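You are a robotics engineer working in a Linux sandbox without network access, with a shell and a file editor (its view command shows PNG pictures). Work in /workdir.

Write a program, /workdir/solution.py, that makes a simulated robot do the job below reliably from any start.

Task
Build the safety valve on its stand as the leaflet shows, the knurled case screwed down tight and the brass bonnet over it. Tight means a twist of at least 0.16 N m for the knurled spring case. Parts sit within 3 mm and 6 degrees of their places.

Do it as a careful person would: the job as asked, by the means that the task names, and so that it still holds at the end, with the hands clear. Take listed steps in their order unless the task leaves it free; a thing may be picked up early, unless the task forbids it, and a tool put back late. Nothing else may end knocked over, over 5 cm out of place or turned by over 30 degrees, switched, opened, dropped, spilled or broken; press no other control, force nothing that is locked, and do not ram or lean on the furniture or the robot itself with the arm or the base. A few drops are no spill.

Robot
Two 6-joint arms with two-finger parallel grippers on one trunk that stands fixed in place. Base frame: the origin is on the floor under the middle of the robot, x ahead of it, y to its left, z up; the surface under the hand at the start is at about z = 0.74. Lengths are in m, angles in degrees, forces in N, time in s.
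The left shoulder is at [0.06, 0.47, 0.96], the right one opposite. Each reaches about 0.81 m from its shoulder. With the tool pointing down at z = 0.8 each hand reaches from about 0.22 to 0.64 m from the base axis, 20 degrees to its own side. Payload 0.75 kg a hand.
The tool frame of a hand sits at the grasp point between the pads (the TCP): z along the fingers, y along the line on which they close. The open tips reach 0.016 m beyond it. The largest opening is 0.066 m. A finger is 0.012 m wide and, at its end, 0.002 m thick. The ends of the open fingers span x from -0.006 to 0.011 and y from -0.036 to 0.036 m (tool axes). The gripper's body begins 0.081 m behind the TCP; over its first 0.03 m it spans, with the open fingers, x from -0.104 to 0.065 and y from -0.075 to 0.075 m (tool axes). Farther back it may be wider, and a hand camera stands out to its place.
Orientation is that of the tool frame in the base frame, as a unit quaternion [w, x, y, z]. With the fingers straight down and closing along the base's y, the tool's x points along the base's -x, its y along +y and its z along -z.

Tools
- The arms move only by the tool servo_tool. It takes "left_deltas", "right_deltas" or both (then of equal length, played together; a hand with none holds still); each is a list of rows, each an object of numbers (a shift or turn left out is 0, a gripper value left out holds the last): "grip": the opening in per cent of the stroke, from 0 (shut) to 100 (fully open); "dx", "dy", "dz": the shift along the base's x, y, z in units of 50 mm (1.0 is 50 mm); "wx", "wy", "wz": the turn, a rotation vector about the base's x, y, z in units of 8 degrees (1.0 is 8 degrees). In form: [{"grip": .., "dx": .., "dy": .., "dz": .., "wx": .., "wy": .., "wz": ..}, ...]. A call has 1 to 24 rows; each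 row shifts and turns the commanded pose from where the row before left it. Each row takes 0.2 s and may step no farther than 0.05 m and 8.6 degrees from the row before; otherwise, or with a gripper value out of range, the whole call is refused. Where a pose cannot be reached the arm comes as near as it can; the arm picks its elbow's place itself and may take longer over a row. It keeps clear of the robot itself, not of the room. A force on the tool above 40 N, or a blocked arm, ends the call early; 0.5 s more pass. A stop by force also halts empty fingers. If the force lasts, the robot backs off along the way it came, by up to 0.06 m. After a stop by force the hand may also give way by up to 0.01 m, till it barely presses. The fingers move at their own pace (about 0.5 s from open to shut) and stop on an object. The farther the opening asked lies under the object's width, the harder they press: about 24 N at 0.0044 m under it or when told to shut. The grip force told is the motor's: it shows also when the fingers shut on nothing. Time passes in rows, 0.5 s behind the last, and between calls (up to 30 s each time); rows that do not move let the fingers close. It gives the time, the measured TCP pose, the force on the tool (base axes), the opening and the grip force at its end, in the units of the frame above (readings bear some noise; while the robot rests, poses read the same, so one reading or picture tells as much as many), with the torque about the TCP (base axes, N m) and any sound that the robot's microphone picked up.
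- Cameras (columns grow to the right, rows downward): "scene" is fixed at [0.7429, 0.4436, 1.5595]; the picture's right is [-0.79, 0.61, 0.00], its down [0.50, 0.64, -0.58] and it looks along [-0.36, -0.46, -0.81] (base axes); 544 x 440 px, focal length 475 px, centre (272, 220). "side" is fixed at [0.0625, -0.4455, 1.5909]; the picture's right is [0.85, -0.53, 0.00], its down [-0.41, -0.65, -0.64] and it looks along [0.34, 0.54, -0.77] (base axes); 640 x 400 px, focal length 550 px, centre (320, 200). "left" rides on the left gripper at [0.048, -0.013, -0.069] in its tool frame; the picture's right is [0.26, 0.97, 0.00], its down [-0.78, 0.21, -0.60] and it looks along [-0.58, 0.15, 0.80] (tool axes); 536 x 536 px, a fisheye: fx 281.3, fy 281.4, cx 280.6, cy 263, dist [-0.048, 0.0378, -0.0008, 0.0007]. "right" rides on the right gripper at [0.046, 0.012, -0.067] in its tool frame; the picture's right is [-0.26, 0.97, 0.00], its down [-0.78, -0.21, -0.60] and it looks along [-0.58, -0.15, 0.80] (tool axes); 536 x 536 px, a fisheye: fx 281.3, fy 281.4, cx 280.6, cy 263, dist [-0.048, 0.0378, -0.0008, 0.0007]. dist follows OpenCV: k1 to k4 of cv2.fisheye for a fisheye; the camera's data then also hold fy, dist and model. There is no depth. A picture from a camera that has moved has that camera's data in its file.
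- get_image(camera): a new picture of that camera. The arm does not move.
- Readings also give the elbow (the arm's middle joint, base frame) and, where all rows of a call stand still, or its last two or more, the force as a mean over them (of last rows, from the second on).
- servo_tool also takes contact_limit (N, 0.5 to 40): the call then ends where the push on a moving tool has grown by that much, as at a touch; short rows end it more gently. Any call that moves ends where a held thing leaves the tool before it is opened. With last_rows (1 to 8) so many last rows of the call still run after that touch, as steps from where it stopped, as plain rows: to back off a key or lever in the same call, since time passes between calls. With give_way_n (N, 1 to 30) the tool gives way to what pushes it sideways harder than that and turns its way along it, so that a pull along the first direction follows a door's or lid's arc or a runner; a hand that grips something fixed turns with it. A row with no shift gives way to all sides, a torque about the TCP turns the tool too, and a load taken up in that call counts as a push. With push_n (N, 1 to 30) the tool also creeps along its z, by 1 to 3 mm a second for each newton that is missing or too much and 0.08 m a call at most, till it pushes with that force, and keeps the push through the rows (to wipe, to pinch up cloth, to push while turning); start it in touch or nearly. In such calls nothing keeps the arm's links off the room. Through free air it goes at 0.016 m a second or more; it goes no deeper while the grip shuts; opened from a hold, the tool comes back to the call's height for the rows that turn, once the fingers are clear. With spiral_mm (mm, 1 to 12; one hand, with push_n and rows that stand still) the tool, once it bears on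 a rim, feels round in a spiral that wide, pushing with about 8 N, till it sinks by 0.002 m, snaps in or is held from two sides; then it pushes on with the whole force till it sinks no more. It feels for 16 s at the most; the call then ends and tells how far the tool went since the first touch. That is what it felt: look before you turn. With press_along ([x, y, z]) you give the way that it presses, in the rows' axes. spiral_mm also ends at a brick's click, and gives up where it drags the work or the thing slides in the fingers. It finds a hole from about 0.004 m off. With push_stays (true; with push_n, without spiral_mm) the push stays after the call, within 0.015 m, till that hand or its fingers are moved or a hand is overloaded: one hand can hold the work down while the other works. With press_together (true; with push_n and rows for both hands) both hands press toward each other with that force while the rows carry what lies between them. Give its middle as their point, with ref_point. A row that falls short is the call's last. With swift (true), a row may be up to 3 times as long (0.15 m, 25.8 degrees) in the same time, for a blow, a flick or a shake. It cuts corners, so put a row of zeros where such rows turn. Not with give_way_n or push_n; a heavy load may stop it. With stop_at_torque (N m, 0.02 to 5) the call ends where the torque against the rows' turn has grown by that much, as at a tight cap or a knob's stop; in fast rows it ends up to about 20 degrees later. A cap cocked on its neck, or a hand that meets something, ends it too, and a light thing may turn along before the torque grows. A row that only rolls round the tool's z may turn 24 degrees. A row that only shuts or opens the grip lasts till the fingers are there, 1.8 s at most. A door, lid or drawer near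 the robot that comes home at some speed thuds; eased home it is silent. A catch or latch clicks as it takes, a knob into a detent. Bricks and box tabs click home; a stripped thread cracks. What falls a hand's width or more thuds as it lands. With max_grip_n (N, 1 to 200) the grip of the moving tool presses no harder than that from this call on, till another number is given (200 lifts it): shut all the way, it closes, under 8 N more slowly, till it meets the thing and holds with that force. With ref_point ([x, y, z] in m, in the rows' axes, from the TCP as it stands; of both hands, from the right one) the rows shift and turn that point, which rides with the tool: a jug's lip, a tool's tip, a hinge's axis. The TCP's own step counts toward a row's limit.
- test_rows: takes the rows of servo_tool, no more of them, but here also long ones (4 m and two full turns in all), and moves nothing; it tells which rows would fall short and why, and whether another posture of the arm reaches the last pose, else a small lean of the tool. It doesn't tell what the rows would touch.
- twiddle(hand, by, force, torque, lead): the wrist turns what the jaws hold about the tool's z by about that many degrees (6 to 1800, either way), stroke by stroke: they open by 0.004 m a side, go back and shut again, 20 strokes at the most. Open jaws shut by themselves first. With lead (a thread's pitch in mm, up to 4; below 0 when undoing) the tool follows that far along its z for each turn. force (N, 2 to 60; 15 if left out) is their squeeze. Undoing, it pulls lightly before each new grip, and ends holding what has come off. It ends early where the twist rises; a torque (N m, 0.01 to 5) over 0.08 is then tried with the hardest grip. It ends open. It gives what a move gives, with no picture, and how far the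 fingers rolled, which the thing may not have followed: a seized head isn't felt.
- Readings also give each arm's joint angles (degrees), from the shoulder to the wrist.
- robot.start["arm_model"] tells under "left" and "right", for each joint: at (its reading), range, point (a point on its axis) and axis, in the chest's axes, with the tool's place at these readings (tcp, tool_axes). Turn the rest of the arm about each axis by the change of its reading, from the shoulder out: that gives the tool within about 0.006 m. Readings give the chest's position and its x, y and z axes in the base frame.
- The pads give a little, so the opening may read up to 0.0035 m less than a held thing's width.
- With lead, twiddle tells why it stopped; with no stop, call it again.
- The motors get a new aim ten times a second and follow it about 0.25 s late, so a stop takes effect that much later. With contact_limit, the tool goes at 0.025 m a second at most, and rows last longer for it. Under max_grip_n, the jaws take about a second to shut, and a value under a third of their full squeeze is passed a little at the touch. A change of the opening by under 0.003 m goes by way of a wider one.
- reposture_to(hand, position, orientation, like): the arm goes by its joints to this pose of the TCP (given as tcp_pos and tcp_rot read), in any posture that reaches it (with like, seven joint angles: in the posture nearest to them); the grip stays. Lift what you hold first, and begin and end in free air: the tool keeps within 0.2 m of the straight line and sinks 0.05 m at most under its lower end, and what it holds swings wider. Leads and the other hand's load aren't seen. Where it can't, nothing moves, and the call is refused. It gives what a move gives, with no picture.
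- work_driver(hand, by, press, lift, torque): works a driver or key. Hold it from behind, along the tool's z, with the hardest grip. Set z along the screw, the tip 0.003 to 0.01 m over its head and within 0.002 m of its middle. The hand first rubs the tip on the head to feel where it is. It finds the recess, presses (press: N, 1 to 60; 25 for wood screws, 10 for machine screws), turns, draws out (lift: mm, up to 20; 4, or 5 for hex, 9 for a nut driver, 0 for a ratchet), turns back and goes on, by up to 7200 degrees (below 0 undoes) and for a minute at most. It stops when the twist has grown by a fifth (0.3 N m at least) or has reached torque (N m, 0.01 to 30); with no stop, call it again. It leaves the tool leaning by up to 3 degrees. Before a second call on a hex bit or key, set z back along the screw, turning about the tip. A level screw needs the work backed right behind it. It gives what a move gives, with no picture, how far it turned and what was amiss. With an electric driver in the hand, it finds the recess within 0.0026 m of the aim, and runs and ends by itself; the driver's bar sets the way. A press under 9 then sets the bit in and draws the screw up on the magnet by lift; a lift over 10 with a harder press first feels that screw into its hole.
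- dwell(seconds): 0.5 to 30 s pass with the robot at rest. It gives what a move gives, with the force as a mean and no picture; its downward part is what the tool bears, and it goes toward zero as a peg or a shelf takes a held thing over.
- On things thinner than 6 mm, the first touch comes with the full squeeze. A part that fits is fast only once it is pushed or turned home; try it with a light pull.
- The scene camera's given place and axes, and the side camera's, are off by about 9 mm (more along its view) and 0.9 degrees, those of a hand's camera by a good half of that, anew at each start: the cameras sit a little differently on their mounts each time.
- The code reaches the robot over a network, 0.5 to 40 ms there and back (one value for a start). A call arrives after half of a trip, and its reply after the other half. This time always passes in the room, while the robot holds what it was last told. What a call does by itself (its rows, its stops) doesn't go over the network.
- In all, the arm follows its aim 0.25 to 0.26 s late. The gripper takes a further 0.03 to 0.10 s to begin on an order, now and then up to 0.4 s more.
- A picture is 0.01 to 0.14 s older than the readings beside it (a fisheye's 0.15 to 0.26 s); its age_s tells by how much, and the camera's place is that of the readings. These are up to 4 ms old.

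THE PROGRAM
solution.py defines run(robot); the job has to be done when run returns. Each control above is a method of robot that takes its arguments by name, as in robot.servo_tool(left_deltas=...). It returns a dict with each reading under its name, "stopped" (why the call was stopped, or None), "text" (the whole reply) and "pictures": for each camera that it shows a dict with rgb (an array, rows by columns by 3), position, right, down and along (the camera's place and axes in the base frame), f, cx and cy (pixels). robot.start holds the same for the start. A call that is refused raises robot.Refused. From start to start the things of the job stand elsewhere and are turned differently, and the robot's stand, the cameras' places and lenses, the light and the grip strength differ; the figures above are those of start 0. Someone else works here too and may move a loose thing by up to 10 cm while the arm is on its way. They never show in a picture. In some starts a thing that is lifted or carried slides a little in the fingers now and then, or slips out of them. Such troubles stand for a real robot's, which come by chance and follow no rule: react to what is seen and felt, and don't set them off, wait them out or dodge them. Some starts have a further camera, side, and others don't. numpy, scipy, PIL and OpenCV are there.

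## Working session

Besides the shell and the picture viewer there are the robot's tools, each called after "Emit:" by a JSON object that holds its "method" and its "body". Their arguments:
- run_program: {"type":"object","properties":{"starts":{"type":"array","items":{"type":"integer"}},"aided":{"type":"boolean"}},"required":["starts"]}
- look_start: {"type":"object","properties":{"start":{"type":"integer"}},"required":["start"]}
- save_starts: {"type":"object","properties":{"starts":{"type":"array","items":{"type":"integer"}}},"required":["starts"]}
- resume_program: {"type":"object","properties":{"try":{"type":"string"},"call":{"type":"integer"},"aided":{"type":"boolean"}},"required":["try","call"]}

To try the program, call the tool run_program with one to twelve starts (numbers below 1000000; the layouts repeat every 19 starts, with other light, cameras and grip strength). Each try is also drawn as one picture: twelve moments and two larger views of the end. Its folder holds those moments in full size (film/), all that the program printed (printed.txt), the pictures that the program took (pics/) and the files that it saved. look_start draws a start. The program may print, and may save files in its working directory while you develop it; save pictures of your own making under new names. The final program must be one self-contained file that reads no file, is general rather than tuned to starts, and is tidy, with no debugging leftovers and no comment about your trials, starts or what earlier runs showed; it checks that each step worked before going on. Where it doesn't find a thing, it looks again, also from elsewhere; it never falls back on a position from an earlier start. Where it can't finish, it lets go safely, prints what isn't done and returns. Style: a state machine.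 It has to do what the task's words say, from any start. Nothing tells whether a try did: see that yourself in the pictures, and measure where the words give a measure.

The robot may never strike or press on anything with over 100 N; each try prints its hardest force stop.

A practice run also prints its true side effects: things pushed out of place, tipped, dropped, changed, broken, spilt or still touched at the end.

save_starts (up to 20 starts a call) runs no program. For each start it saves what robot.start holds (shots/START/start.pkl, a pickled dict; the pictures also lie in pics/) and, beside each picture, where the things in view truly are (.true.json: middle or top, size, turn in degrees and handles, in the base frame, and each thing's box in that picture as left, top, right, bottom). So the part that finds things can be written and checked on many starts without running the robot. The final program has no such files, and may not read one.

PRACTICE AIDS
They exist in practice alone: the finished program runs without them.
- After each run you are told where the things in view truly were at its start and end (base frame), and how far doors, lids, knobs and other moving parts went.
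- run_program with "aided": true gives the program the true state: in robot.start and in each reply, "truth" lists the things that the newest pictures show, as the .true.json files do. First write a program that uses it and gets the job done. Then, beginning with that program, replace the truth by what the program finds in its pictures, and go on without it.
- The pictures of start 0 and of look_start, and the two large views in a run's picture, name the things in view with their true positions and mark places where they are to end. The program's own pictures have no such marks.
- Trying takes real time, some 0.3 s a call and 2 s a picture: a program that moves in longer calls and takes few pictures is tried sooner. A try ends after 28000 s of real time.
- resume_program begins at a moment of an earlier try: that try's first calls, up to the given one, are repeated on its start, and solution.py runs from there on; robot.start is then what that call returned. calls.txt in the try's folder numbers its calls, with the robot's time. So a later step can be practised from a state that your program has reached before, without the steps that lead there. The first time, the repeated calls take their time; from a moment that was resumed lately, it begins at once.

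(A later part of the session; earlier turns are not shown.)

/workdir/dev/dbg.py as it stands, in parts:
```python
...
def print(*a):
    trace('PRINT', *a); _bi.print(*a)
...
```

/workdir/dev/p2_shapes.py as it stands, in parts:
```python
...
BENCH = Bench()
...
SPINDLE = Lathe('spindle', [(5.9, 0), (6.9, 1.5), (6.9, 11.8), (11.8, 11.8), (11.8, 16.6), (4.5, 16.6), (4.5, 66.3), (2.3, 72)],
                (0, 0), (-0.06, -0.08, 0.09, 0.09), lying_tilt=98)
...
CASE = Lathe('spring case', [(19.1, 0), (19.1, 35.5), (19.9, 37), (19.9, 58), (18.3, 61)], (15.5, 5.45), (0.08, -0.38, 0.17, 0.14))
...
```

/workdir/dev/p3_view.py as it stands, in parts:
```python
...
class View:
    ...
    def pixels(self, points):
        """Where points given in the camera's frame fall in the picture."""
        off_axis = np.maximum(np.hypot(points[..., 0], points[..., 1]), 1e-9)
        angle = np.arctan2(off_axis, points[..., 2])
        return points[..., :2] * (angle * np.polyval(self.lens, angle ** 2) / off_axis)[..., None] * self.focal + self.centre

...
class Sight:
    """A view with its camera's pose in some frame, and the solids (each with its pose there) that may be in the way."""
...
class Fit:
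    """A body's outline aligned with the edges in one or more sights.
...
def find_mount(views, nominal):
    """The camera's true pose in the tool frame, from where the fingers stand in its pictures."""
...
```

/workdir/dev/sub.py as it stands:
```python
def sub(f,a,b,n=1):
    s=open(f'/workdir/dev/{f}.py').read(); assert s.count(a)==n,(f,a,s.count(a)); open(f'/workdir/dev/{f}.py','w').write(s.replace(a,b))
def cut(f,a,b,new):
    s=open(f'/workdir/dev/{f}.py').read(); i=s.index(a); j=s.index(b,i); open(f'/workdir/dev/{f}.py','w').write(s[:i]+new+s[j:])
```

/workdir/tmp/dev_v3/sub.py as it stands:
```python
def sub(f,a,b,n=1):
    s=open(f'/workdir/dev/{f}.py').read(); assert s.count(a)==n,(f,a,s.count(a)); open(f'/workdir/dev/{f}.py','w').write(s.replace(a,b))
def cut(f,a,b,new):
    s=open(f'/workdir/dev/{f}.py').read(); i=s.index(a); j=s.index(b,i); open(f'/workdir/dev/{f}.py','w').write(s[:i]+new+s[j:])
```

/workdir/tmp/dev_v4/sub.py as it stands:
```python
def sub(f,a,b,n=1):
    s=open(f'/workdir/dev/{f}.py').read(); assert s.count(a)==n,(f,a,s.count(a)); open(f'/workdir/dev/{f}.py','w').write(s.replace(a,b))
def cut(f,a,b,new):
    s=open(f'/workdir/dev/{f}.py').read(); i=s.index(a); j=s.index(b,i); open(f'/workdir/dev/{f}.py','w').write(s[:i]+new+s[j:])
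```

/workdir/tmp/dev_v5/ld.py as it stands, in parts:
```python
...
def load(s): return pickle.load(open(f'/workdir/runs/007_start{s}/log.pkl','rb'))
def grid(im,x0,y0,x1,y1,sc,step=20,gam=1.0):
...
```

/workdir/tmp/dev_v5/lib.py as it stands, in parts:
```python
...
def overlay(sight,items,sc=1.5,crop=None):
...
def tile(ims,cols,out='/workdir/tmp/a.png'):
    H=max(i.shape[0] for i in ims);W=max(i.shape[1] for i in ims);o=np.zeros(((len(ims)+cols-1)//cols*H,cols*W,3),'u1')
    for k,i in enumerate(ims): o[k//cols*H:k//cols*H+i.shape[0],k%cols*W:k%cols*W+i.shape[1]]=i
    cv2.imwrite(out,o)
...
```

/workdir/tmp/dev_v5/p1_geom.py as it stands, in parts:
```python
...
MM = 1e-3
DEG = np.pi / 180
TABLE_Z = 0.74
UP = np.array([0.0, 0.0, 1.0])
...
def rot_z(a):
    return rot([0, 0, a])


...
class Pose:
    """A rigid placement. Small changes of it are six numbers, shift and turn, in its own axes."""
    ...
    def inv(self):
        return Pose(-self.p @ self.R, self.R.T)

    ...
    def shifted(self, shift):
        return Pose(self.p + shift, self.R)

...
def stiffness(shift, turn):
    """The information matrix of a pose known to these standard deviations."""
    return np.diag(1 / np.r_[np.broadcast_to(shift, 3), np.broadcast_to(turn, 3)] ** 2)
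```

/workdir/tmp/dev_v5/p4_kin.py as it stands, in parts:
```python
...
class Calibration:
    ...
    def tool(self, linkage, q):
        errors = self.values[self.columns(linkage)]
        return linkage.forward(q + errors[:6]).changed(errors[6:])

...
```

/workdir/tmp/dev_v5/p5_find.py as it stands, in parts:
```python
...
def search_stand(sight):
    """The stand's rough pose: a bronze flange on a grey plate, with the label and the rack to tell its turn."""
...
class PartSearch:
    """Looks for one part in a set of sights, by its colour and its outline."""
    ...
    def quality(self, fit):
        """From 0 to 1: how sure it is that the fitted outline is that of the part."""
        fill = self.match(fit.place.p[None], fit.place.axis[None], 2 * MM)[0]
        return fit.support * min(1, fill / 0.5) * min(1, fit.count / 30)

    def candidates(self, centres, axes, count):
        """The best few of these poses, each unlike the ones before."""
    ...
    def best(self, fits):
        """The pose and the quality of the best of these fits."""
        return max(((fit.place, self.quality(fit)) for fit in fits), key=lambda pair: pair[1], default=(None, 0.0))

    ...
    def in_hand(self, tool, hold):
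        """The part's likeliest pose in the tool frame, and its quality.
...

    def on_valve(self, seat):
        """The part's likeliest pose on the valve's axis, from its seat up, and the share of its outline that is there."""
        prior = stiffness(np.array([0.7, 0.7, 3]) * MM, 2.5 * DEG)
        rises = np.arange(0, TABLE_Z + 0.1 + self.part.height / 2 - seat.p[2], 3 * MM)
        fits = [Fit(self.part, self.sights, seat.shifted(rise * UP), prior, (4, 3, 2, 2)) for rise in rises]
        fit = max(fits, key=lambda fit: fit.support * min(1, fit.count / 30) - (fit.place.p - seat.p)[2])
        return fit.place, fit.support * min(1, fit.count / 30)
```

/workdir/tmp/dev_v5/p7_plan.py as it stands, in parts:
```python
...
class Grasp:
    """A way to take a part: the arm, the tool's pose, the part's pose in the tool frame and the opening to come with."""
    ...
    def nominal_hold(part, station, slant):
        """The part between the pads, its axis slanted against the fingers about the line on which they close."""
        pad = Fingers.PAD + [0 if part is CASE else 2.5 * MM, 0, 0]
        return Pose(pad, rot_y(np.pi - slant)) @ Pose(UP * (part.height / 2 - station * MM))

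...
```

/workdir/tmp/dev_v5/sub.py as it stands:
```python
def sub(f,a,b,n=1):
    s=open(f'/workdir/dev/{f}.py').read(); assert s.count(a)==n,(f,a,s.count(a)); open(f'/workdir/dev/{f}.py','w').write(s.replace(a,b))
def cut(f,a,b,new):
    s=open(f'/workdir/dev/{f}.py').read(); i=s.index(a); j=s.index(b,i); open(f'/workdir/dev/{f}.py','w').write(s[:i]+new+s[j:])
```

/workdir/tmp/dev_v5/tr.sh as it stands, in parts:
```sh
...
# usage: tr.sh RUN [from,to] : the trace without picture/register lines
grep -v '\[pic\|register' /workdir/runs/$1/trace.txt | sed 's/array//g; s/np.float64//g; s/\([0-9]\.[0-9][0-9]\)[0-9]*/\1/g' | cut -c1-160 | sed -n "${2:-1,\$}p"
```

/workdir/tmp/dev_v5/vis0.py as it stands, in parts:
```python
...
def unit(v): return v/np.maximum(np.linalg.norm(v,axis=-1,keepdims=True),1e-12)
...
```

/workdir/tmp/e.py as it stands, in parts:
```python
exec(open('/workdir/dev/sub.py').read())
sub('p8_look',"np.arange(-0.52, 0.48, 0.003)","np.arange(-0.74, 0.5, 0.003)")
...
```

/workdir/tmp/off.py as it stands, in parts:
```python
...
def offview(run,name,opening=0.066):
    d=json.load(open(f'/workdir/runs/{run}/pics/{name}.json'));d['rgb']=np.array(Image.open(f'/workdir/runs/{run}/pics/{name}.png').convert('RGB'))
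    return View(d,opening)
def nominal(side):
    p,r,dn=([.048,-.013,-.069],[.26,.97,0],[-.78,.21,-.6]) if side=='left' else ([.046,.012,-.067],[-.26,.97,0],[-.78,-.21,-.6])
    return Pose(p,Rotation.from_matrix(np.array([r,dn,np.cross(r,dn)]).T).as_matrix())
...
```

View /workdir/tmp/a.png

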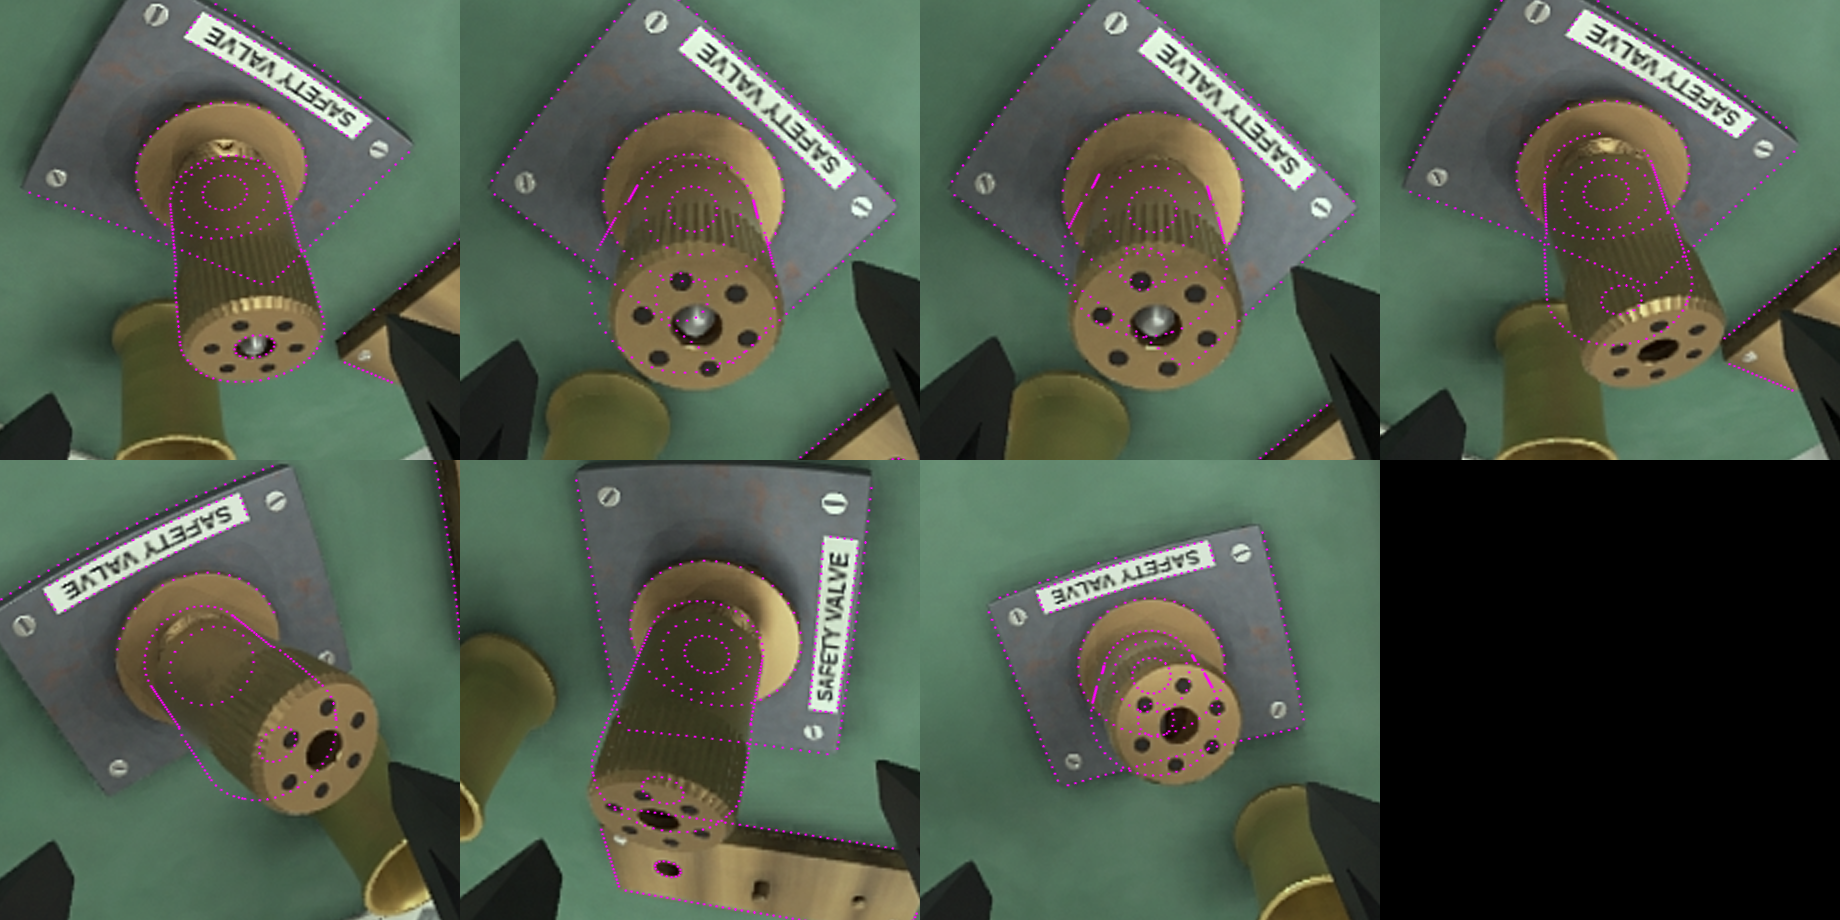

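```bash
cd /workdir; for r in runs/02[1235]_*; do awk -v r=$(basename $r) '/^== insert/{p=$5; if($6=="case")p="case"} /^centred/{c=$0} /^seated/{print r, p, "|", c, "|", $0} /did not go home/{print "    BLOCKED"} /^inspect/{print "     ", $0}' $r/trace.txt; done | grep -A1 -E " (case|bonnet) \|" | grep -v '^--' | cut -c1-190 | sed 's/np.float64//g' | head -150
```

```text
021_start1 case | centred False [ 0.52 -1.63 13.67] [-0.48  0.34  0.  ] | seated [ 0.52 -1.63 13.67] [0.4, -1.8, -2.7] 39.20
    BLOCKED
021_start1 case | centred True [-0.47  0.08 13.22] [-0.23 -0.32  0.  ] | seated [ 0.21 -0.52  0.07] [-2.7, 4.9, 8.2] 39.10
      inspect spring case 0.87 (array([-0.26,  0.2 ,  6.19]), (0.4279723026231794))
021_start1 bonnet | centred True [-0.07  0.23 66.41] [ 0.34 -0.06  0.  ] | seated [0.99 0.3  0.59] [0.5, -0.7, 5.2] 47.90
      inspect bonnet 0.84 (array([0.62, 0.57, 0.18]), (0.1703768437126353))
021_start13 case | centred True [ 0.11 -0.08 14.02] [ 0.4  -0.29  0.  ] | seated [ 0.34  0.35 -0.27] [-2.0, -2.3, 4.1] 39.30
      inspect spring case 0.88 (array([-0.03, -0.1 ,  5.78]), (0.25585350978083876))
021_start13 bonnet | centred True [-0.52 -0.16 66.1 ] [ 0.47 -0.16  0.  ] | seated [0.48 0.91 0.26] [-1.0, -0.4, 6.8] 47.80
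      inspect bonnet 0.86 (array([ 0.  ,  0.67, -0.04]), (0.14391397633174874))
021_start15 case | centred True [-0.17 -0.01 13.45] [ 0.23 -0.2   0.  ] | seated [0.26 0.36 0.46] [-1.3, 3.0, 4.1] 39.60
      inspect spring case 0.85 (array([-0.46,  0.29,  6.09]), (0.06972053110661226))
021_start15 bonnet | centred True [-0.43  0.22 65.14] [-0.06  0.29  0.  ] | seated [0.69 0.28 0.34] [-0.3, -0.5, 0.8] 48.00
      inspect bonnet 0.88 (array([ 0.89,  0.74, -0.51]), (0.5290257482826755))
021_start4 case | centred True [-0.33  0.39 12.02] [0.3  0.02 0.  ] | seated [-0.3   0.36  0.32] [-0.7, -0.8, 3.0] 39.50
      inspect spring case 0.87 (array([-0.25, -0.42,  6.08]), (0.30273229693522047))
021_start4 bonnet | centred True [ 0.09 -0.42 67.61] [0.31 0.22 0.  ] | seated [ 0.16 -0.95  0.76] [-1.0, 2.0, 6.0] 48.00
      inspect bonnet 0.83 (array([ 0.37, -0.8 ,  0.49]), (2.0055667064640943))
021_start5 case | centred True [-0.27 -0.19 13.83] [ 0.21 -0.02  0.  ] | seated [0.23 0.07 0.18] [0.2, -0.4, 4.1] 39.40
      inspect spring case 0.88 (array([-0.25, -0.33,  5.98]), (0.1434546314843028))
021_start5 bonnet | centred True [-0.2  -0.57 65.84] [ 0.24 -0.14  0.  ] | seated [0.07 0.33 0.59] [-1.1, -3.3, 4.5] 47.90
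      inspect bonnet 0.85 (array([-0.18,  0.84, -0.43]), (0.6873782859421499))
021_start6 case | centred True [ 0.5  -0.17 14.15] [-0.29  0.14  0.  ] | seated [-0.55 -0.11  0.12] [0.6, -1.0, 4.7] 39.20
      inspect spring case 0.89 (array([-0.05, -0.31,  5.95]), (0.07903961823674133))
021_start6 bonnet | centred True [ 0.14 -0.5  66.39] [-0.03 -0.11  0.  ] | seated [0.06 1.1  0.36] [-0.5, -0.5, 3.0] 48.20
      inspect bonnet 0.88 (array([ 0.12,  0.67, -0.17]), (0.7240772531685692))
022_start10 case | centred True [ 0.42 -0.22 12.33] [ 0.04 -0.42  0.  ] | seated [-0.1  -0.07 -0.14] [-1.9, -1.1, 6.2] 39.40
      inspect spring case 0.85 (array([-0.03, -0.02,  5.78]), (0.6113970335226241))
022_start10 bonnet | centred True [-0.17 -0.72 64.47] [-0.03 -0.06  0.  ] | seated [1.05 0.78 0.46] [-2.4, -3.5, 4.7] 47.90
      inspect bonnet 0.84 (array([0.59, 0.7 , 0.03]), (0.3224363052975196))
022_start11 case | centred True [ 0.23  0.13 13.47] [ 0.37 -0.13  0.  ] | seated [0.02 0.15 0.32] [-0.8, -3.3, 5.8] 39.30
      inspect spring case 0.89 (array([-0.  , -0.19,  5.66]), (0.05936185073126037))
022_start11 bonnet | centred True [ 0.05  0.4  67.22] [ 0.14 -0.3   0.  ] | seated [ 0.79 -0.62 -1.64] [-0.5, -0.2, 1.1] 48.00
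      inspect bonnet 0.88 (array([ 1.06, -0.27, -0.6 ]), (0.4184618026386404))
022_start14 case | centred True [-0.49  0.09 13.58] [-0.06  0.29  0.  ] | seated [-0.31 -0.21  0.03] [-0.1, -1.2, 6.0] 39.10
      inspect spring case 0.88 (array([-0.2 , -0.61,  6.21]), (0.6560716032930781))
022_start14 bonnet | centred True [-0.49 -0.12 76.02] [0. 0. 0.] | seated [-0.4   0.07 59.66] [-0.1, 1.3, -2.3] 47.70
    BLOCKED
022_start14 bonnet | centred True [ 0.43 -0.12 65.6 ] [-0.26 -0.24  0.  ] | seated [-0.23  0.03  0.08] [-0.1, -0.7, 4.1] 47.70
      inspect bonnet 0.82 (array([ 0.3 ,  0.62, -0.41]), (0.10720313671475373))
022_start7 case | centred True [-0.32 -0.52 13.98] [ 0.02 -0.36  0.  ] | seated [ 1.1  -0.93  3.21] [-1.6, 1.9, 5.0] 39.60
      inspect spring case 0.86 (array([-0.48,  0.04,  6.14]), (0.27788105218147413))
022_start7 bonnet | centred True [-0.79 -0.26 61.46] [1.17 0.14 0.  ] | seated [ 1.26  0.97 47.56] [-1.7, -1.2, -2.0] 48.00
    BLOCKED
022_start7 bonnet | centred True [ 0.47 -1.03 57.58] [ 0.28 -0.16  0.  ] | seated [0.12 0.03 0.4 ] [-1.6, -1.6, 0.6] 48.00
      inspect bonnet 0.86 (array([ 0.68,  0.42, -0.29]), (0.5253262917820153))
022_start8 case | centred True [-0.24 -0.43 13.15] [-0.16  0.24  0.  ] | seated [-0.47 -0.58 -0.21] [-1.1, -1.7, 4.9] 39.10
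      inspect spring case 0.87 (array([-0.41, -0.41,  6.23]), (0.2745576795420521))
022_start8 bonnet | centred True [-0.39  0.57 75.7 ] [ 0.58 -0.51  0.  ] | seated [ 1.75  2.06 60.23] [0.7, -0.3, -2.3] 47.80
    BLOCKED
022_start8 bonnet | centred True [ 0.04  0.54 66.12] [-0.17  0.17  0.  ] | seated [-0.07  0.72 -0.05] [-1.6, -1.9, 3.2] 47.90
      inspect bonnet 0.81 (array([-0.65, -0.12,  0.38]), (1.8757695101414307))
022_start9 case | centred True [-0.32 -0.06 13.91] [0.16 0.01 0.  ] | seated [ 0.07 -0.19  0.3 ] [-3.1, -2.3, 6.0] 39.30
      inspect spring case 0.89 (array([-0.28, -0.05,  6.01]), (0.4640761126845389))
022_start9 bonnet | centred True [ 0.1  -0.07 65.15] [0.16 0.53 0.  ] | seated [-0.08  0.07  0.98] [1.4, -0.3, 2.1] 47.70
      inspect bonnet 0.84 (array([-0.79, -0.07,  0.3 ]), (1.5030309320466477))
023_start0 case | centred True [ 0.02  0.16 17.05] [ 0.73 -0.42  0.  ] | seated [0.4  1.91 2.84] [-5.3, -6.1, 4.8] 39.50
      inspect spring case 0.90 (array([-0.16, -0.18,  5.7 ]), (0.10691483475461931))
023_start0 bonnet | centred True [ 0.29  0.64 66.85] [0.29 0.46 0.  ] | seated [-0.77  0.76  0.2 ] [-0.7, -0.1, 0.6] 47.70
      inspect bonnet 0.85 (array([-0.32,  1.21, -0.3 ]), (0.3153574153536562))
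023_start17 case | centred True [-0.14 -0.03 13.47] [ 0.04 -0.01  0.  ] | seated [-0.28  0.05 -0.23] [-3.1, -2.9, 9.2] 39.30
      inspect spring case 0.87 (array([-0.33, -0.37,  6.06]), (0.3543214230636369))
023_start17 bonnet | centred True [ 0.22  0.32 66.1 ] [-0.1   0.29  0.  ] | seated [-0.47  0.22  0.07] [-1.2, -2.3, 5.1] 47.80
      inspect bonnet 0.87 (array([-0.69, -0.47,  0.04]), (1.259444022741216))
023_start18 case | centred True [-0.15  0.29 13.28] [-0.09 -0.17  0.  ] | seated [-0.01  0.05  0.24] [-1.2, 1.7, 8.3] 39.50
      inspect spring case 0.86 (array([-0.22,  0.19,  6.19]), (0.2941651369164867))
023_start18 bonnet | centred True [-0.17 -0.18 65.5 ] [0.17 0.23 0.  ] | seated [-0.71  0.72  0.04] [-4.9, -6.7, 3.3] 47.80
      inspect bonnet 0.85 (array([-0.51,  1.18, -0.07]), (0.350526564872765))
025_start42 case | centred True [-0.61 -0.24 14.56] [ 0.65 -0.84  0.  ] | seated [ 0.47  0.62 -0.31] [-3.6, -4.7, 5.0] 39.10
      inspect spring case 0.90 (array([ 0.05, -0.21,  5.84]), (0.14374301593600444))
025_start42 bonnet | centred True [ 0.18  0.09 67.03] [ 0.11 -0.47  0.  ] | seated [-0.06 -0.63  0.68] [-0.7, 3.1, 4.7] 48.00
      inspect bonnet 0.88 (array([ 0.14, -0.34,  0.31]), (1.2412294403413107))
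025_start43 case | centred True [-0.18 -0.5  13.49] [ 0.26 -0.17  0.  ] | seated [-0.   -0.09  0.27] [-1.9, -1.3, 5.3] 39.20
      inspect spring case 0.89 (array([-0.46, -0.45,  6.25]), (0.2873558783629143))
025_start43 bonnet | centred True [ 0.1  -0.32 66.05] [-0.27 -0.01  0.  ] | seated [0.85 0.41 0.35] [-0.5, -0.5, 1.4] 48.00
      inspect bonnet 0.88 (array([0.28, 0.83, 0.03]), (0.3079297176185451))
025_start44 case | centred True [ 0.01 -0.26 10.84] [-0.12  0.08  0.  ] | seated [-0.46 -0.24  0.12] [-2.1, -1.2, 5.5] 39.50
      inspect spring case 0.87 (array([-0.25, -0.5 ,  6.2 ]), (0.592811963922095))
025_start46 case | centred True [ 0.27  0.04 13.38] [0.06 0.06 0.  ] | seated [-0.53 -0.26 -0.15] [-1.2, -2.2, 7.4] 39.30
      inspect spring case 0.91 (array([-0.4 , -0.46,  6.21]), (0.2859412821089513))
```

```bash
cd /workdir; for p in spindle "spring 0" collar; do echo $p; cat runs/02[1235]_*/trace.txt | grep "^inspect $p" | sed 's/np.float64//g; s/array//; s/inspect //' | cut -c1-70 | sed -E 's/\(([0-9]+\.[0-9])[0-9]*\)?\)?$/\1/' | paste - - - ; done; cat runs/02[1235]_*/trace.txt | grep "^inspect" | grep -E "case|bonnet" | awk '{for(i=1;i<=NF;i++) if($i ~ /^0\.[0-9]+$/){ if($i<0.75) print; break}}'
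```

```text
spindle
spindle 0.83 (([0.37, 0.15, 0.63]), 0.2	spindle 0.92 (([-0.08,  0.12,  0.47]), 0.1	spindle 0.84 (([-0.02, -0.01, -0.05]), 0.0
spindle 0.92 (([-0.32,  0.09,  0.61]), 0.1	spindle 0.90 (([0.28, 0.09, 1.01]), 0.1	spindle 0.88 (([-0.06,  0.07, -0.11]), 0.0
spindle 0.78 (([ 0.21, -0.12,  0.59]), 0.1	spindle 0.88 (([-0.03, -0.  ,  0.66]), 0.1	spindle 0.91 (([ 0.07, -0.19,  0.26]), 0.0
spindle 0.80 (([-0.05,  0.09,  0.11]), 0.4	spindle 0.85 (([0.06, 0.16, 0.48]), 0.2	spindle 0.91 (([-0.26,  0.17,  0.4 ]), 0.3
spindle 0.88 (([-0.01, -0.11,  0.27]), 0.3	spindle 0.39 (([-0.27,  0.1 , 11.22]), 3.4	spindle 0.23 (([0.08, 0.12, 8.72]), 1.5
spindle 0.23 (([-0.32,  0.19, 12.3 ]), 3.8	spindle 0.85 (([0.19, 0.13, 0.49]), 0.2	spindle 0.23 (([-0.3 , -0.11,  9.97]), 2.1
spindle 0.32 (([-0.24,  0.89, -2.51]), 5.0	spindle 0.33 (([-0.79,  0.13, -2.62]), 4.2	spindle 0.91 (([ 0.28, -0.31,  0.06]), 0.0
spindle 0.30 (([0.37, 0.56, 9.4 ]), 2.3	spindle 0.24 (([-0.63,  0.05,  9.15]), 1.9	spindle 0.25 (([-0.31, -0.  , 21.43]), 2.9
spindle 0.83 (([0.06, 0.02, 0.78]), 0.1	spindle 0.91 (([ 0.31, -0.18,  0.7 ]), 0.1	spindle 0.82 (([0.21, 0.27, 1.  ]), 0.4
spindle 0.90 (([0.09, 0.11, 0.39]), 0.5	spindle 0.88 (([0.17, 0.21, 0.43]), 0.1	
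spring 0
spring 0.96 (([-0.2 , -0.61, -0.81]), 0.8	spring 0.94 (([-0.23, -0.73, -0.08]), 1.3	spring 0.94 (([-0.1 , -0.51, -0.08]), 1.0
spring 0.98 (([0.1 , 0.44, 1.2 ]), 0.1	spring 0.94 (([0.47, 0.2 , 0.41]), 0.0	spring 0.94 (([ 0.12, -0.07, -2.24]), 0.2
spring 0.96 (([ 0.43,  0.3 , -0.33]), 0.7	spring 0.98 (([ 0.25, -0.1 , -0.65]), 1.6	spring 0.88 (([-0.52, -0.37, -2.28]), 0.5
spring 0.96 (([ 0.35, -0.29, -0.62]), 1.5	spring 0.89 (([ 0.17, -0.32,  0.18]), 0.3	spring 0.95 (([-0.2 ,  0.46, -0.51]), 0.8
spring 0.39 (([0.29, 0.23, 5.33]), 1.2	spring 0.40 (([0.65, 0.31, 0.39]), 1.9	spring 0.52 (([-0.43, -0.52,  1.45]), 0.6
spring 0.99 (([-0.19,  0.14, -0.52]), 0.3	spring 0.44 (([ 0.38, -0.37,  1.67]), 1.8	spring 0.47 (([-0.04,  0.18,  0.87]), 1.3
spring 0.31 (([ 0.64, -0.34,  5.33]), 0.4	spring 0.88 (([0.81, 0.11, 1.04]), 1.8	spring 0.38 (([ 0.06, -0.1 ,  0.17]), 1.0
spring 0.37 (([ 0.47, -0.01,  0.32]), 1.6	spring 0.42 (([-0.17, -0.48,  0.61]), 1.2	spring 0.98 (([-0.31,  0.3 , -0.38]), 0.5
spring 0.94 (([ 0.41, -0.57, -0.29]), 1.7	spring 0.98 (([ 0.82, -0.75, -1.29]), 0.3	spring 0.96 (([-0.29, -0.11, -1.23]), 0.1
spring 0.92 (([-0.57, -0.43, -2.06]), 0.3	spring 0.96 (([ 0.55,  0.51, -0.95]), 0.4	
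collar
collar 0.80 (([-0.23,  0.53,  0.83]), 2.2	collar 0.85 (([-0.56, -0.09, -0.05]), 2.3	collar 0.87 (([ 0.27, -0.21,  0.12]), 1.3
collar 0.85 (([0.13, 0.65, 0.09]), 1.7	collar 0.85 (([-0.08,  0.1 ,  1.33]), 2.3	collar 0.83 (([-0.18, -0.  ,  1.05]), 1.7
collar 0.84 (([-0.84,  0.13, -0.38]), 2.2	collar 0.84 (([0.23, 0.19, 0.87]), 1.5	collar 0.84 (([-0.5 , -0.23,  0.56]), 1.7
collar 0.87 (([-0.43, -0.05,  0.41]), 2.3	collar 0.91 (([-0.31, -0.13,  1.04]), 1.5	collar 0.85 (([-0.34,  0.32, -0.04]), 1.6
collar 0.33 (([-0.21, -0.62,  3.53]), 0.9	collar 0.27 (([0.82, 0.31, 2.87]), 0.5	collar 0.29 (([ 0.17, -0.04, -0.76]), 0.6
collar 0.86 (([-0.25,  0.04,  0.6 ]), 1.5	collar 0.42 (([-0.58,  0.64,  3.17]), 0.7	collar 0.41 (([0.08, 0.16, 2.55]), 0.5
collar 0.38 (([-0.64,  0.22,  3.35]), 0.8	collar 0.32 (([-0.17,  0.12,  3.48]), 0.8	collar 0.28 (([-0.09,  0.45,  3.18]), 0.4
collar 0.37 (([ 1.02, -0.44,  2.73]), 1.2	collar 0.85 (([-0.14, -0.15,  0.25]), 2.3	collar 0.88 (([-0.33,  0.12,  0.7 ]), 1.9
collar 0.90 (([ 0.15, -0.12,  0.89]), 1.1	collar 0.84 (([-0.15,  0.68, -0.09]), 2.1	collar 0.81 (([-0.39,  0.3 ,  0.59]), 1.7
collar 0.85 (([-0.2 ,  0.23, -0.67]), 2.0		
inspect spring case 0.38 (array([ 0.13,  0.03, -2.6 ]), np.float64(4.027307482436113))
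inspect spring case 0.27 (array([-0.16, -0.13,  1.12]), np.float64(1.50017239299041))
inspect spring case 0.38 (array([-0.07, -0.56,  4.68]), np.float64(3.5680707539931906))
inspect spring case 0.28 (array([ 0.09, -0.06, -3.01]), np.float64(3.7089547834095624))
inspect spring case 0.36 (array([-0.07,  0.11, -2.39]), np.float64(3.6422829607826532))
inspect spring case 0.27 (array([-0.12,  0.16, 32.51]), np.float64(1.8341378648191433))
inspect bonnet 0.39 (array([-0.87, -0.05,  2.42]), np.float64(3.1195425464284274))
inspect bonnet 0.41 (array([-0.62, -0.11,  2.97]), np.float64(2.7736171239359395))
inspect bonnet 0.41 (array([ 0.09, -0.93,  1.23]), np.float64(1.8384832329446592))
inspect bonnet 0.42 (array([-0.48, -0.57,  4.21]), np.float64(4.096038527610522))
inspect bonnet 0.39 (array([-0.63, -0.4 ,  3.88]), np.float64(3.1229015201996186))
inspect bonnet 0.41 (array([ 0.33, -0.83,  1.73]), np.float64(2.1735264136308046))
```

```bash
cd /workdir; python3 - <<'E'
exec(open('dev/sub.py').read())
cut('p5_find','    def on_valve(self, seat):','        return fit.place, fit.support * min(1, fit.count / 30)\n','''    def rises(self, seat):
        return np.arange(0, TABLE_Z + 0.1 + self.part.height / 2 - seat.p[2], 3 * MM)

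    def cocked_on_valve(self, seat):
        """The part's likeliest pose where it has caught askew on the valve, and its quality."""
        across, leans = np.arange(-9, 10, 3) * MM, np.arange(-24, 25, 6) * DEG
        poses = grid(across, across, self.rises(seat), leans, leans)
        places = self.candidates(seat.p + poses[:, :3], unit(np.c_[np.tan(poses[:, 3:]), np.ones(len(poses))]), 8)
        return self.best(Fit(self.part, self.sights, place, stiffness(3 * MM, 8 * DEG), (6, 5, 4, 3, 2, 2)) for place in places)

    def on_valve(self, seat):
        """The part's likeliest pose on the valve's axis, from its seat up, and the share of its outline that is there."""
        prior = stiffness(np.array([0.7, 0.7, 3]) * MM, 2.5 * DEG)
        fits = [Fit(self.part, self.sights, seat.shifted(rise * UP), prior, (4, 3, 2, 2)) for rise in self.rises(seat)]
        fit = max(fits, key=lambda fit: fit.support * min(1, fit.count / 30) - (fit.place.p - seat.p)[2])
''')
E
cat > tmp/c46b.py <<'E'
exec(open('/workdir/tmp/off.py').read())
S,stand=pickle.load(open('tmp/c46.pkl','rb'));ims=[]
for s in S.values(): s.blockers=[(BENCH if type(b).__name__=='Bench' else b,c) for b,c in s.blockers]
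seat=stand@Pose(UP*(24.2*MM+CASE.height/2))
for ns in (['246'],['249'],['253'],['271'],['274'],['277'],['287'],['271','274','277']):
    t=time.time();ps=PartSearch(CASE,[S[n] for n in ns]);pl,q=ps.cocked_on_valve(seat)
    print(ns,f'{q:.2f} {ps.on_valve(seat)[1]:.2f}',(pl.p-seat.p)*1e3,pl.axis/DEG,time.time()-t);s=S[ns[0]]
    ims.append(overlay(s,[(CASE,pl)],2,(s.view.pixels(s.to_camera(seat.p)),230)))
tile(ims,4)
E
python3 tmp/c46b.py
```

```text
['246'] 0.93 0.87 [ 3.78  3.83 10.41] [ 3.29  3.89 57.07] 0.9396028518676758
['249'] 0.88 0.57 [3.59 3.89 9.85] [ 3.69  3.9  57.04] 0.8619546890258789
['253'] 0.87 0.60 [3.65 4.   9.91] [ 3.54  3.68 57.07] 0.8602705001831055
['271'] 0.94 0.46 [-0.53  3.38 14.42] [-0.16 11.29 56.17] 0.8802940845489502
['274'] 0.92 0.43 [-1.22  3.4  14.95] [-0.35 10.99 56.23] 0.8413732051849365
['277'] 0.92 0.59 [-0.51  2.75 14.46] [-0.43 10.97 56.23] 0.8662605285644531
['287'] 0.84 0.43 [-0.72  3.16 13.77] [ 0.13 11.   56.23] 0.8398067951202393
['271', '274', '277'] 0.90 0.45 [-0.32  3.46 14.1 ] [-0.18 11.29 56.17] 2.2889156341552734
```

View /workdir/tmp/a.png

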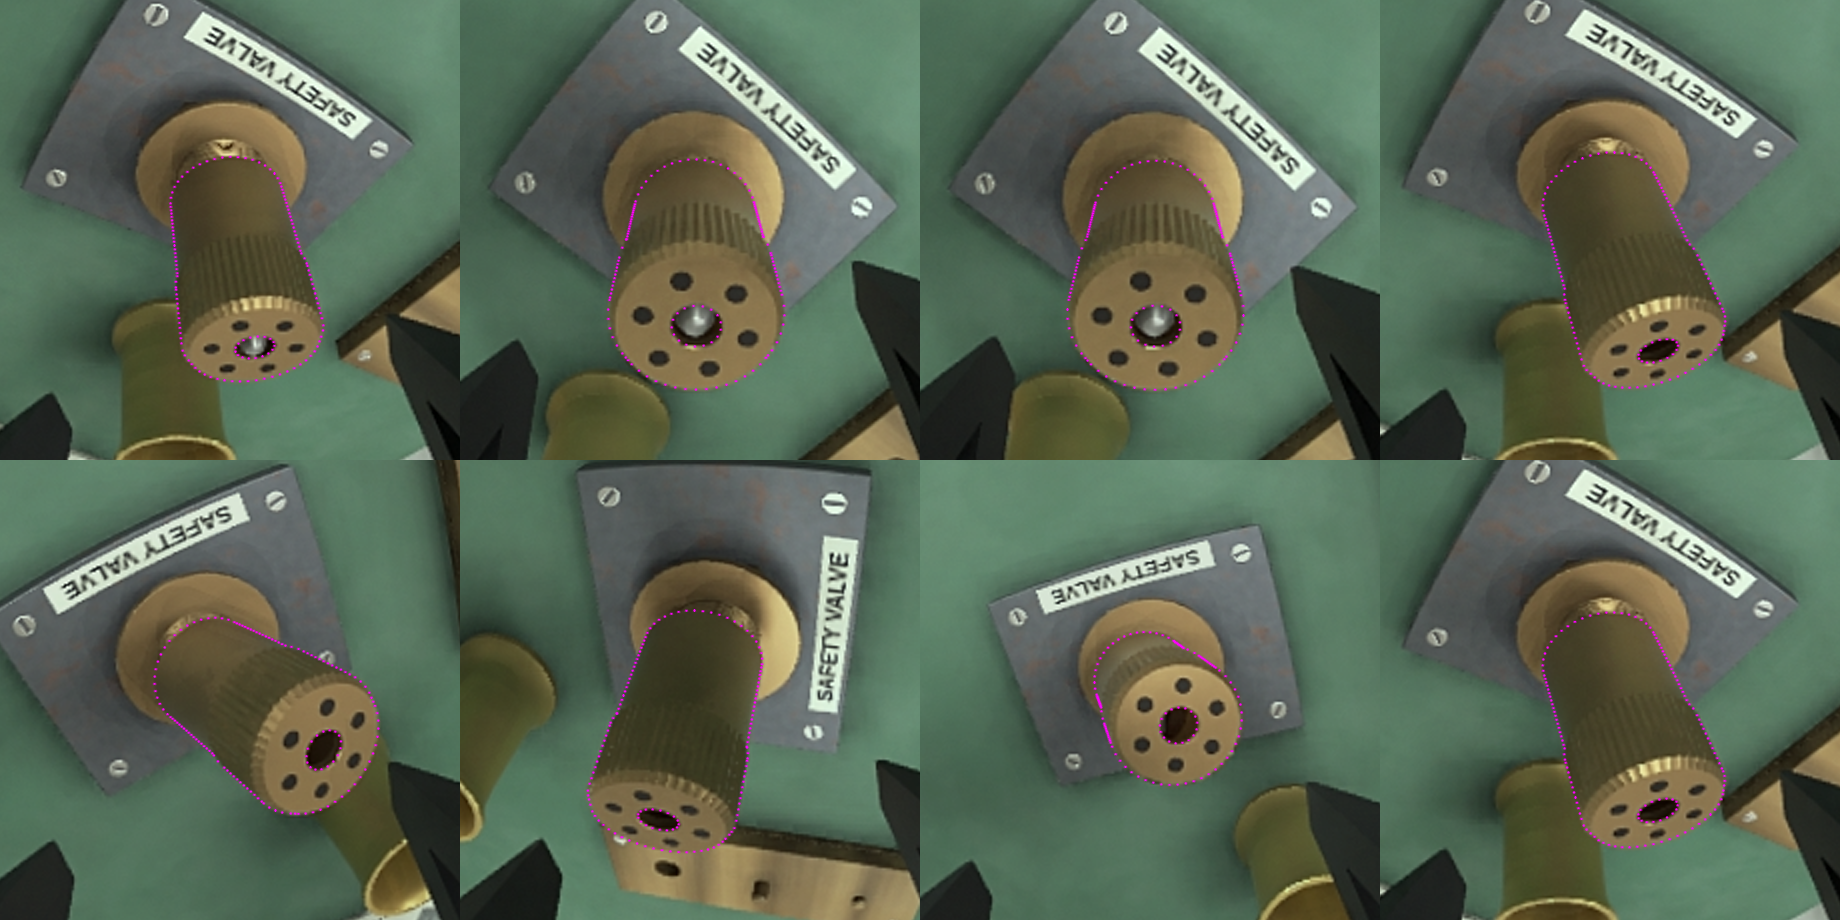

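```bash
cd /workdir; cat > tmp/c46c.py <<'E'
exec(open('/workdir/tmp/off.py').read())
S,stand=pickle.load(open('tmp/c46.pkl','rb'));ims=[]
nom=nominal('right');mount=find_mount([offview('024_start46','246_right')],nom);print(mount.p)
for n in ('224','227','233'):
    v=offview('024_start46',n+'_right',.0393);tool=v.camera@nom.inv;cam=tool@mount
    s=Sight(v,cam,[(v.fingers,tool)])
    hold,q=PartSearch(CASE,[s]).in_hand(tool,Grasp.nominal_hold(CASE,24,0))
    s=Sight(v,cam,[(v.fingers,tool),(CASE,tool@hold)])
    rough=search_stand(s)
    f=max((Fit(BENCH,[s],st,stiffness(.01,3*DEG),(12,12,10,10,8,6,4,3,2,2)) for st in (rough,rough@Pose(R=rot_z(np.pi)),stand)),key=lambda f:f.support)
    rel=f.place.inv@tool@hold
    print(n,q,hold.p*1e3,hold.axis/DEG,f.support,f.count,'foot',rel(-UP*CASE.height/2)*1e3,rel.axis/DEG)
    ims.append(overlay(Sight(v,cam,[(v.fingers,tool)]),[(CASE,tool@hold),(BENCH,f.place),(SPINDLE,f.place@Pose(UP*.06))],2.4,((280,230),330)))
tile(ims,3)
E
python3 tmp/c46c.py
```

```text
[ 0.06  0.02 -0.07]
224 0.8980472579017197 [-0.07  0.07  1.71] [ -0.65   0.31 -57.29] 0.7855487442342272 380 foot [  66.03 -118.7   108.36] [ 0.5   0.59 57.29]
227 0.9005158966041134 [-0.03  0.09  1.69] [ -0.69   0.3  -57.29] 0.7495312737048346 329 foot [ -3.08  -0.06 111.03] [-0.07  0.34 57.29]
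233 0.7324301076865656 [-0.04  0.07  1.69] [ -0.7    0.33 -57.29] 0.7816622821839934 266 foot [-0.44 -0.72 52.3 ] [-0.08 -0.54 57.29]
```

View /workdir/tmp/a.png

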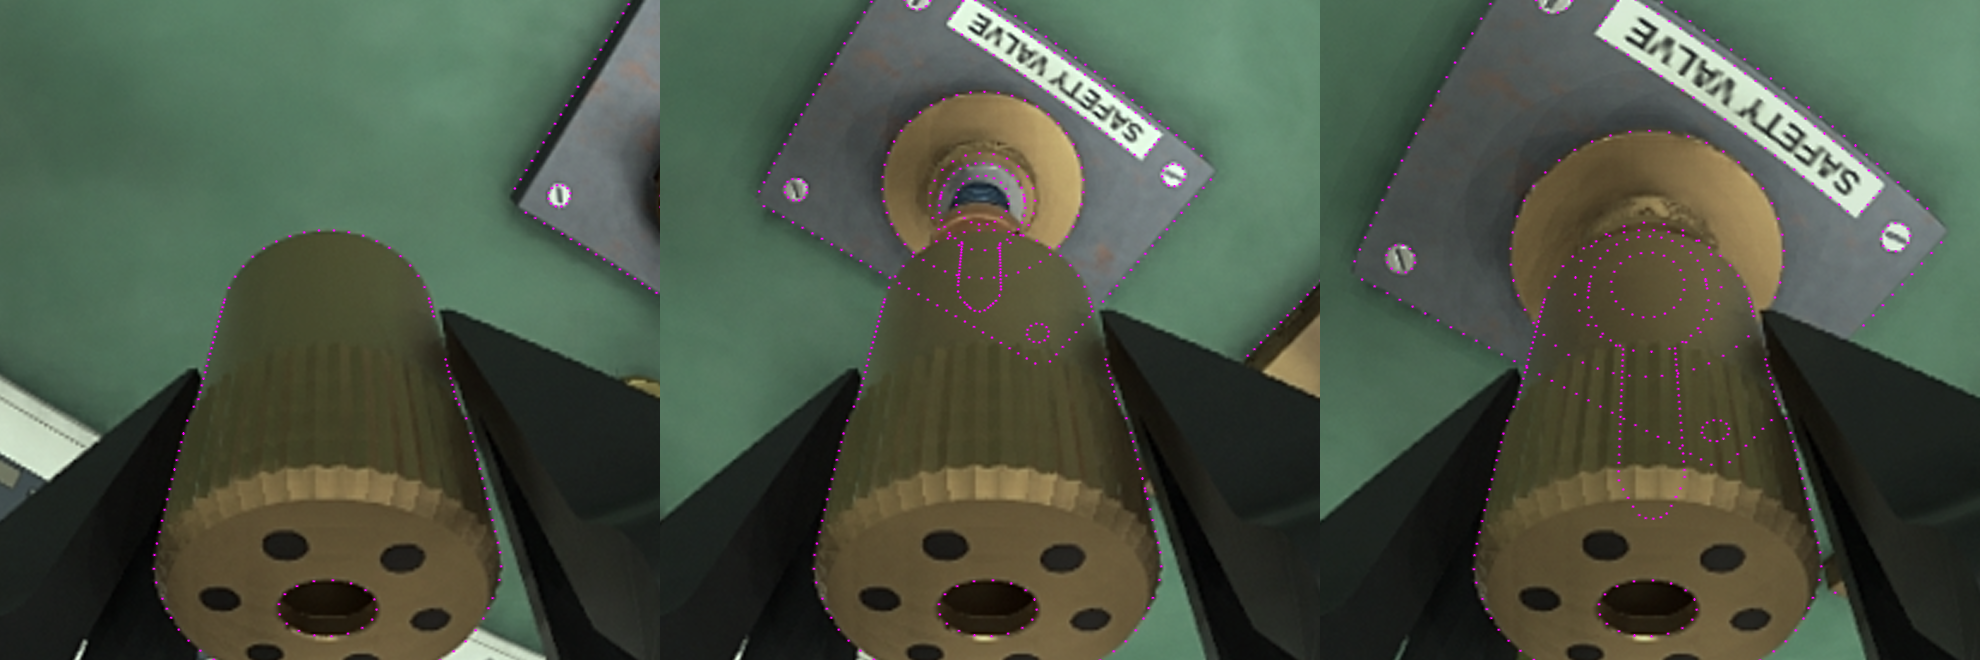

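```bash
cd /workdir; for r in runs/02[1235]_*; do awk -v r=$(basename $r) '/^== insert/{p=$5; if($6=="case")p="case"} /^seated/{s=$0; sub(/\].*/,"",s); n=split(s,a,/[ \[]+/); printf "%s %s\n", p, a[n]==""?a[n-1]:a[n]}' $r/trace.txt; done | sort -k1,1 -k2,2n | awk '{if($1!=l) printf "\n%s:", $1; l=$1; printf " %s", $2}'; echo; grep -B8 "did not go home" runs/02[235]_*/trace.txt | grep -vE "register|pic" | cut -c1-170 | head -70
```

```text
bonnet: -1.64 -0.05 0.04 0.07 0.08 0.2 0.26 0.34 0.35 0.36 0.4 0.46 0.59 0.59 0.68 0.76 0.98 47.56 59.66 60.23
case: -0.31 -0.27 -0.23 -0.21 -0.15 -0.14 0.03 0.07 0.12 0.12 0.18 0.24 0.27 0.3 0.32 0.32 0.46 2.84 3.21 13.67
collar: 0.03 0.5 0.5 0.64 0.65 0.66 0.69 0.71 0.74 0.76 0.79 0.83 0.88 0.91 0.92 0.96 1.16 1.21 1.48 29.35
spindle: -1.53 -0.05 -0. 0.08 0.19 0.27 0.58 0.62 0.74 0.76 0.81 0.93 1.1 1.16 1.25 1.37 1.5 2.27 2.4 4.94 10.01 14.74
spring: -2.27 -1.55 -1.54 -1.39 -1.2 -1.17 -0.64 -0.49 -0.38 -0.27 -0.17 -0.05 -0.03 -0.02 0.03 0.14 0.15 0.27 0.29 1.72 56.28
runs/022_start14/trace.txt-hold 0.86 [-0.82  0.09 -2.07] [ 1.5   0.   -0.26] width 47.70
runs/022_start14/trace.txt-== carry call 270 bonnet t=453 cpu=66
runs/022_start14/trace.txt-hold 0.86 [ 0.06  0.01 -0.02] [-0.04  0.02  0.01] width 47.70
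runs/022_start14/trace.txt-== insert call 273 bonnet t=456 cpu=67
runs/022_start14/trace.txt-centred True [-0.49 -0.12 76.02] [0. 0. 0.]
runs/022_start14/trace.txt-seated [-0.4   0.07 59.66] [-0.1, 1.3, -2.3] 47.70
runs/022_start14/trace.txt:PRINT insert: the bonnet did not go home
--
runs/022_start7/trace.txt-hold 0.79 [ 0.65 -0.02 -0.65] [ 1.05  0.46 -0.59] width 48.00
runs/022_start7/trace.txt-== carry call 277 bonnet t=439 cpu=35
runs/022_start7/trace.txt-hold 0.71 [ 0.21 -0.06  0.51] [-0.17  0.11  0.1 ] width 48.00
runs/022_start7/trace.txt-== insert call 280 bonnet t=442 cpu=35
runs/022_start7/trace.txt-centred True [-0.79 -0.26 61.46] [1.17 0.14 0.  ]
runs/022_start7/trace.txt-seated [ 1.26  0.97 47.56] [-1.7, -1.2, -2.0] 48.00
runs/022_start7/trace.txt:PRINT insert: the bonnet did not go home
--
runs/022_start8/trace.txt-hold 0.82 [ 0.43  0.02 -0.39] [ 0.72  0.2  -0.26] width 47.80
runs/022_start8/trace.txt-== carry call 353 bonnet t=602 cpu=75
runs/022_start8/trace.txt-hold 0.82 [0.04 0.05 0.08] [ 0.13 -0.04 -0.05] width 47.80
runs/022_start8/trace.txt-== insert call 356 bonnet t=606 cpu=76
runs/022_start8/trace.txt-centred True [-0.39  0.57 75.7 ] [ 0.58 -0.51  0.  ]
runs/022_start8/trace.txt-seated [ 1.75  2.06 60.23] [0.7, -0.3, -2.3] 47.80
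runs/022_start8/trace.txt:PRINT insert: the bonnet did not go home
--
runs/023_start0/trace.txt-hold 0.98 [-0.11 -0.02  0.19] [-0.06 -0.11  0.08] width 8.00
runs/023_start0/trace.txt-== insert call 99 spindle t=173 cpu=34
runs/023_start0/trace.txt-hold 0.96 [ 0.08  0.09 -0.26] [-0.02  0.03  0.03] width 8.00
runs/023_start0/trace.txt-centred True [-0.41 -0.39 15.95] [0.35 0.38 0.  ]
runs/023_start0/trace.txt-seated [ 2.36  1.56 10.01] [-5.8, -7.6, 8.0] 8.10
runs/023_start0/trace.txt:PRINT insert: the spindle did not go home
```

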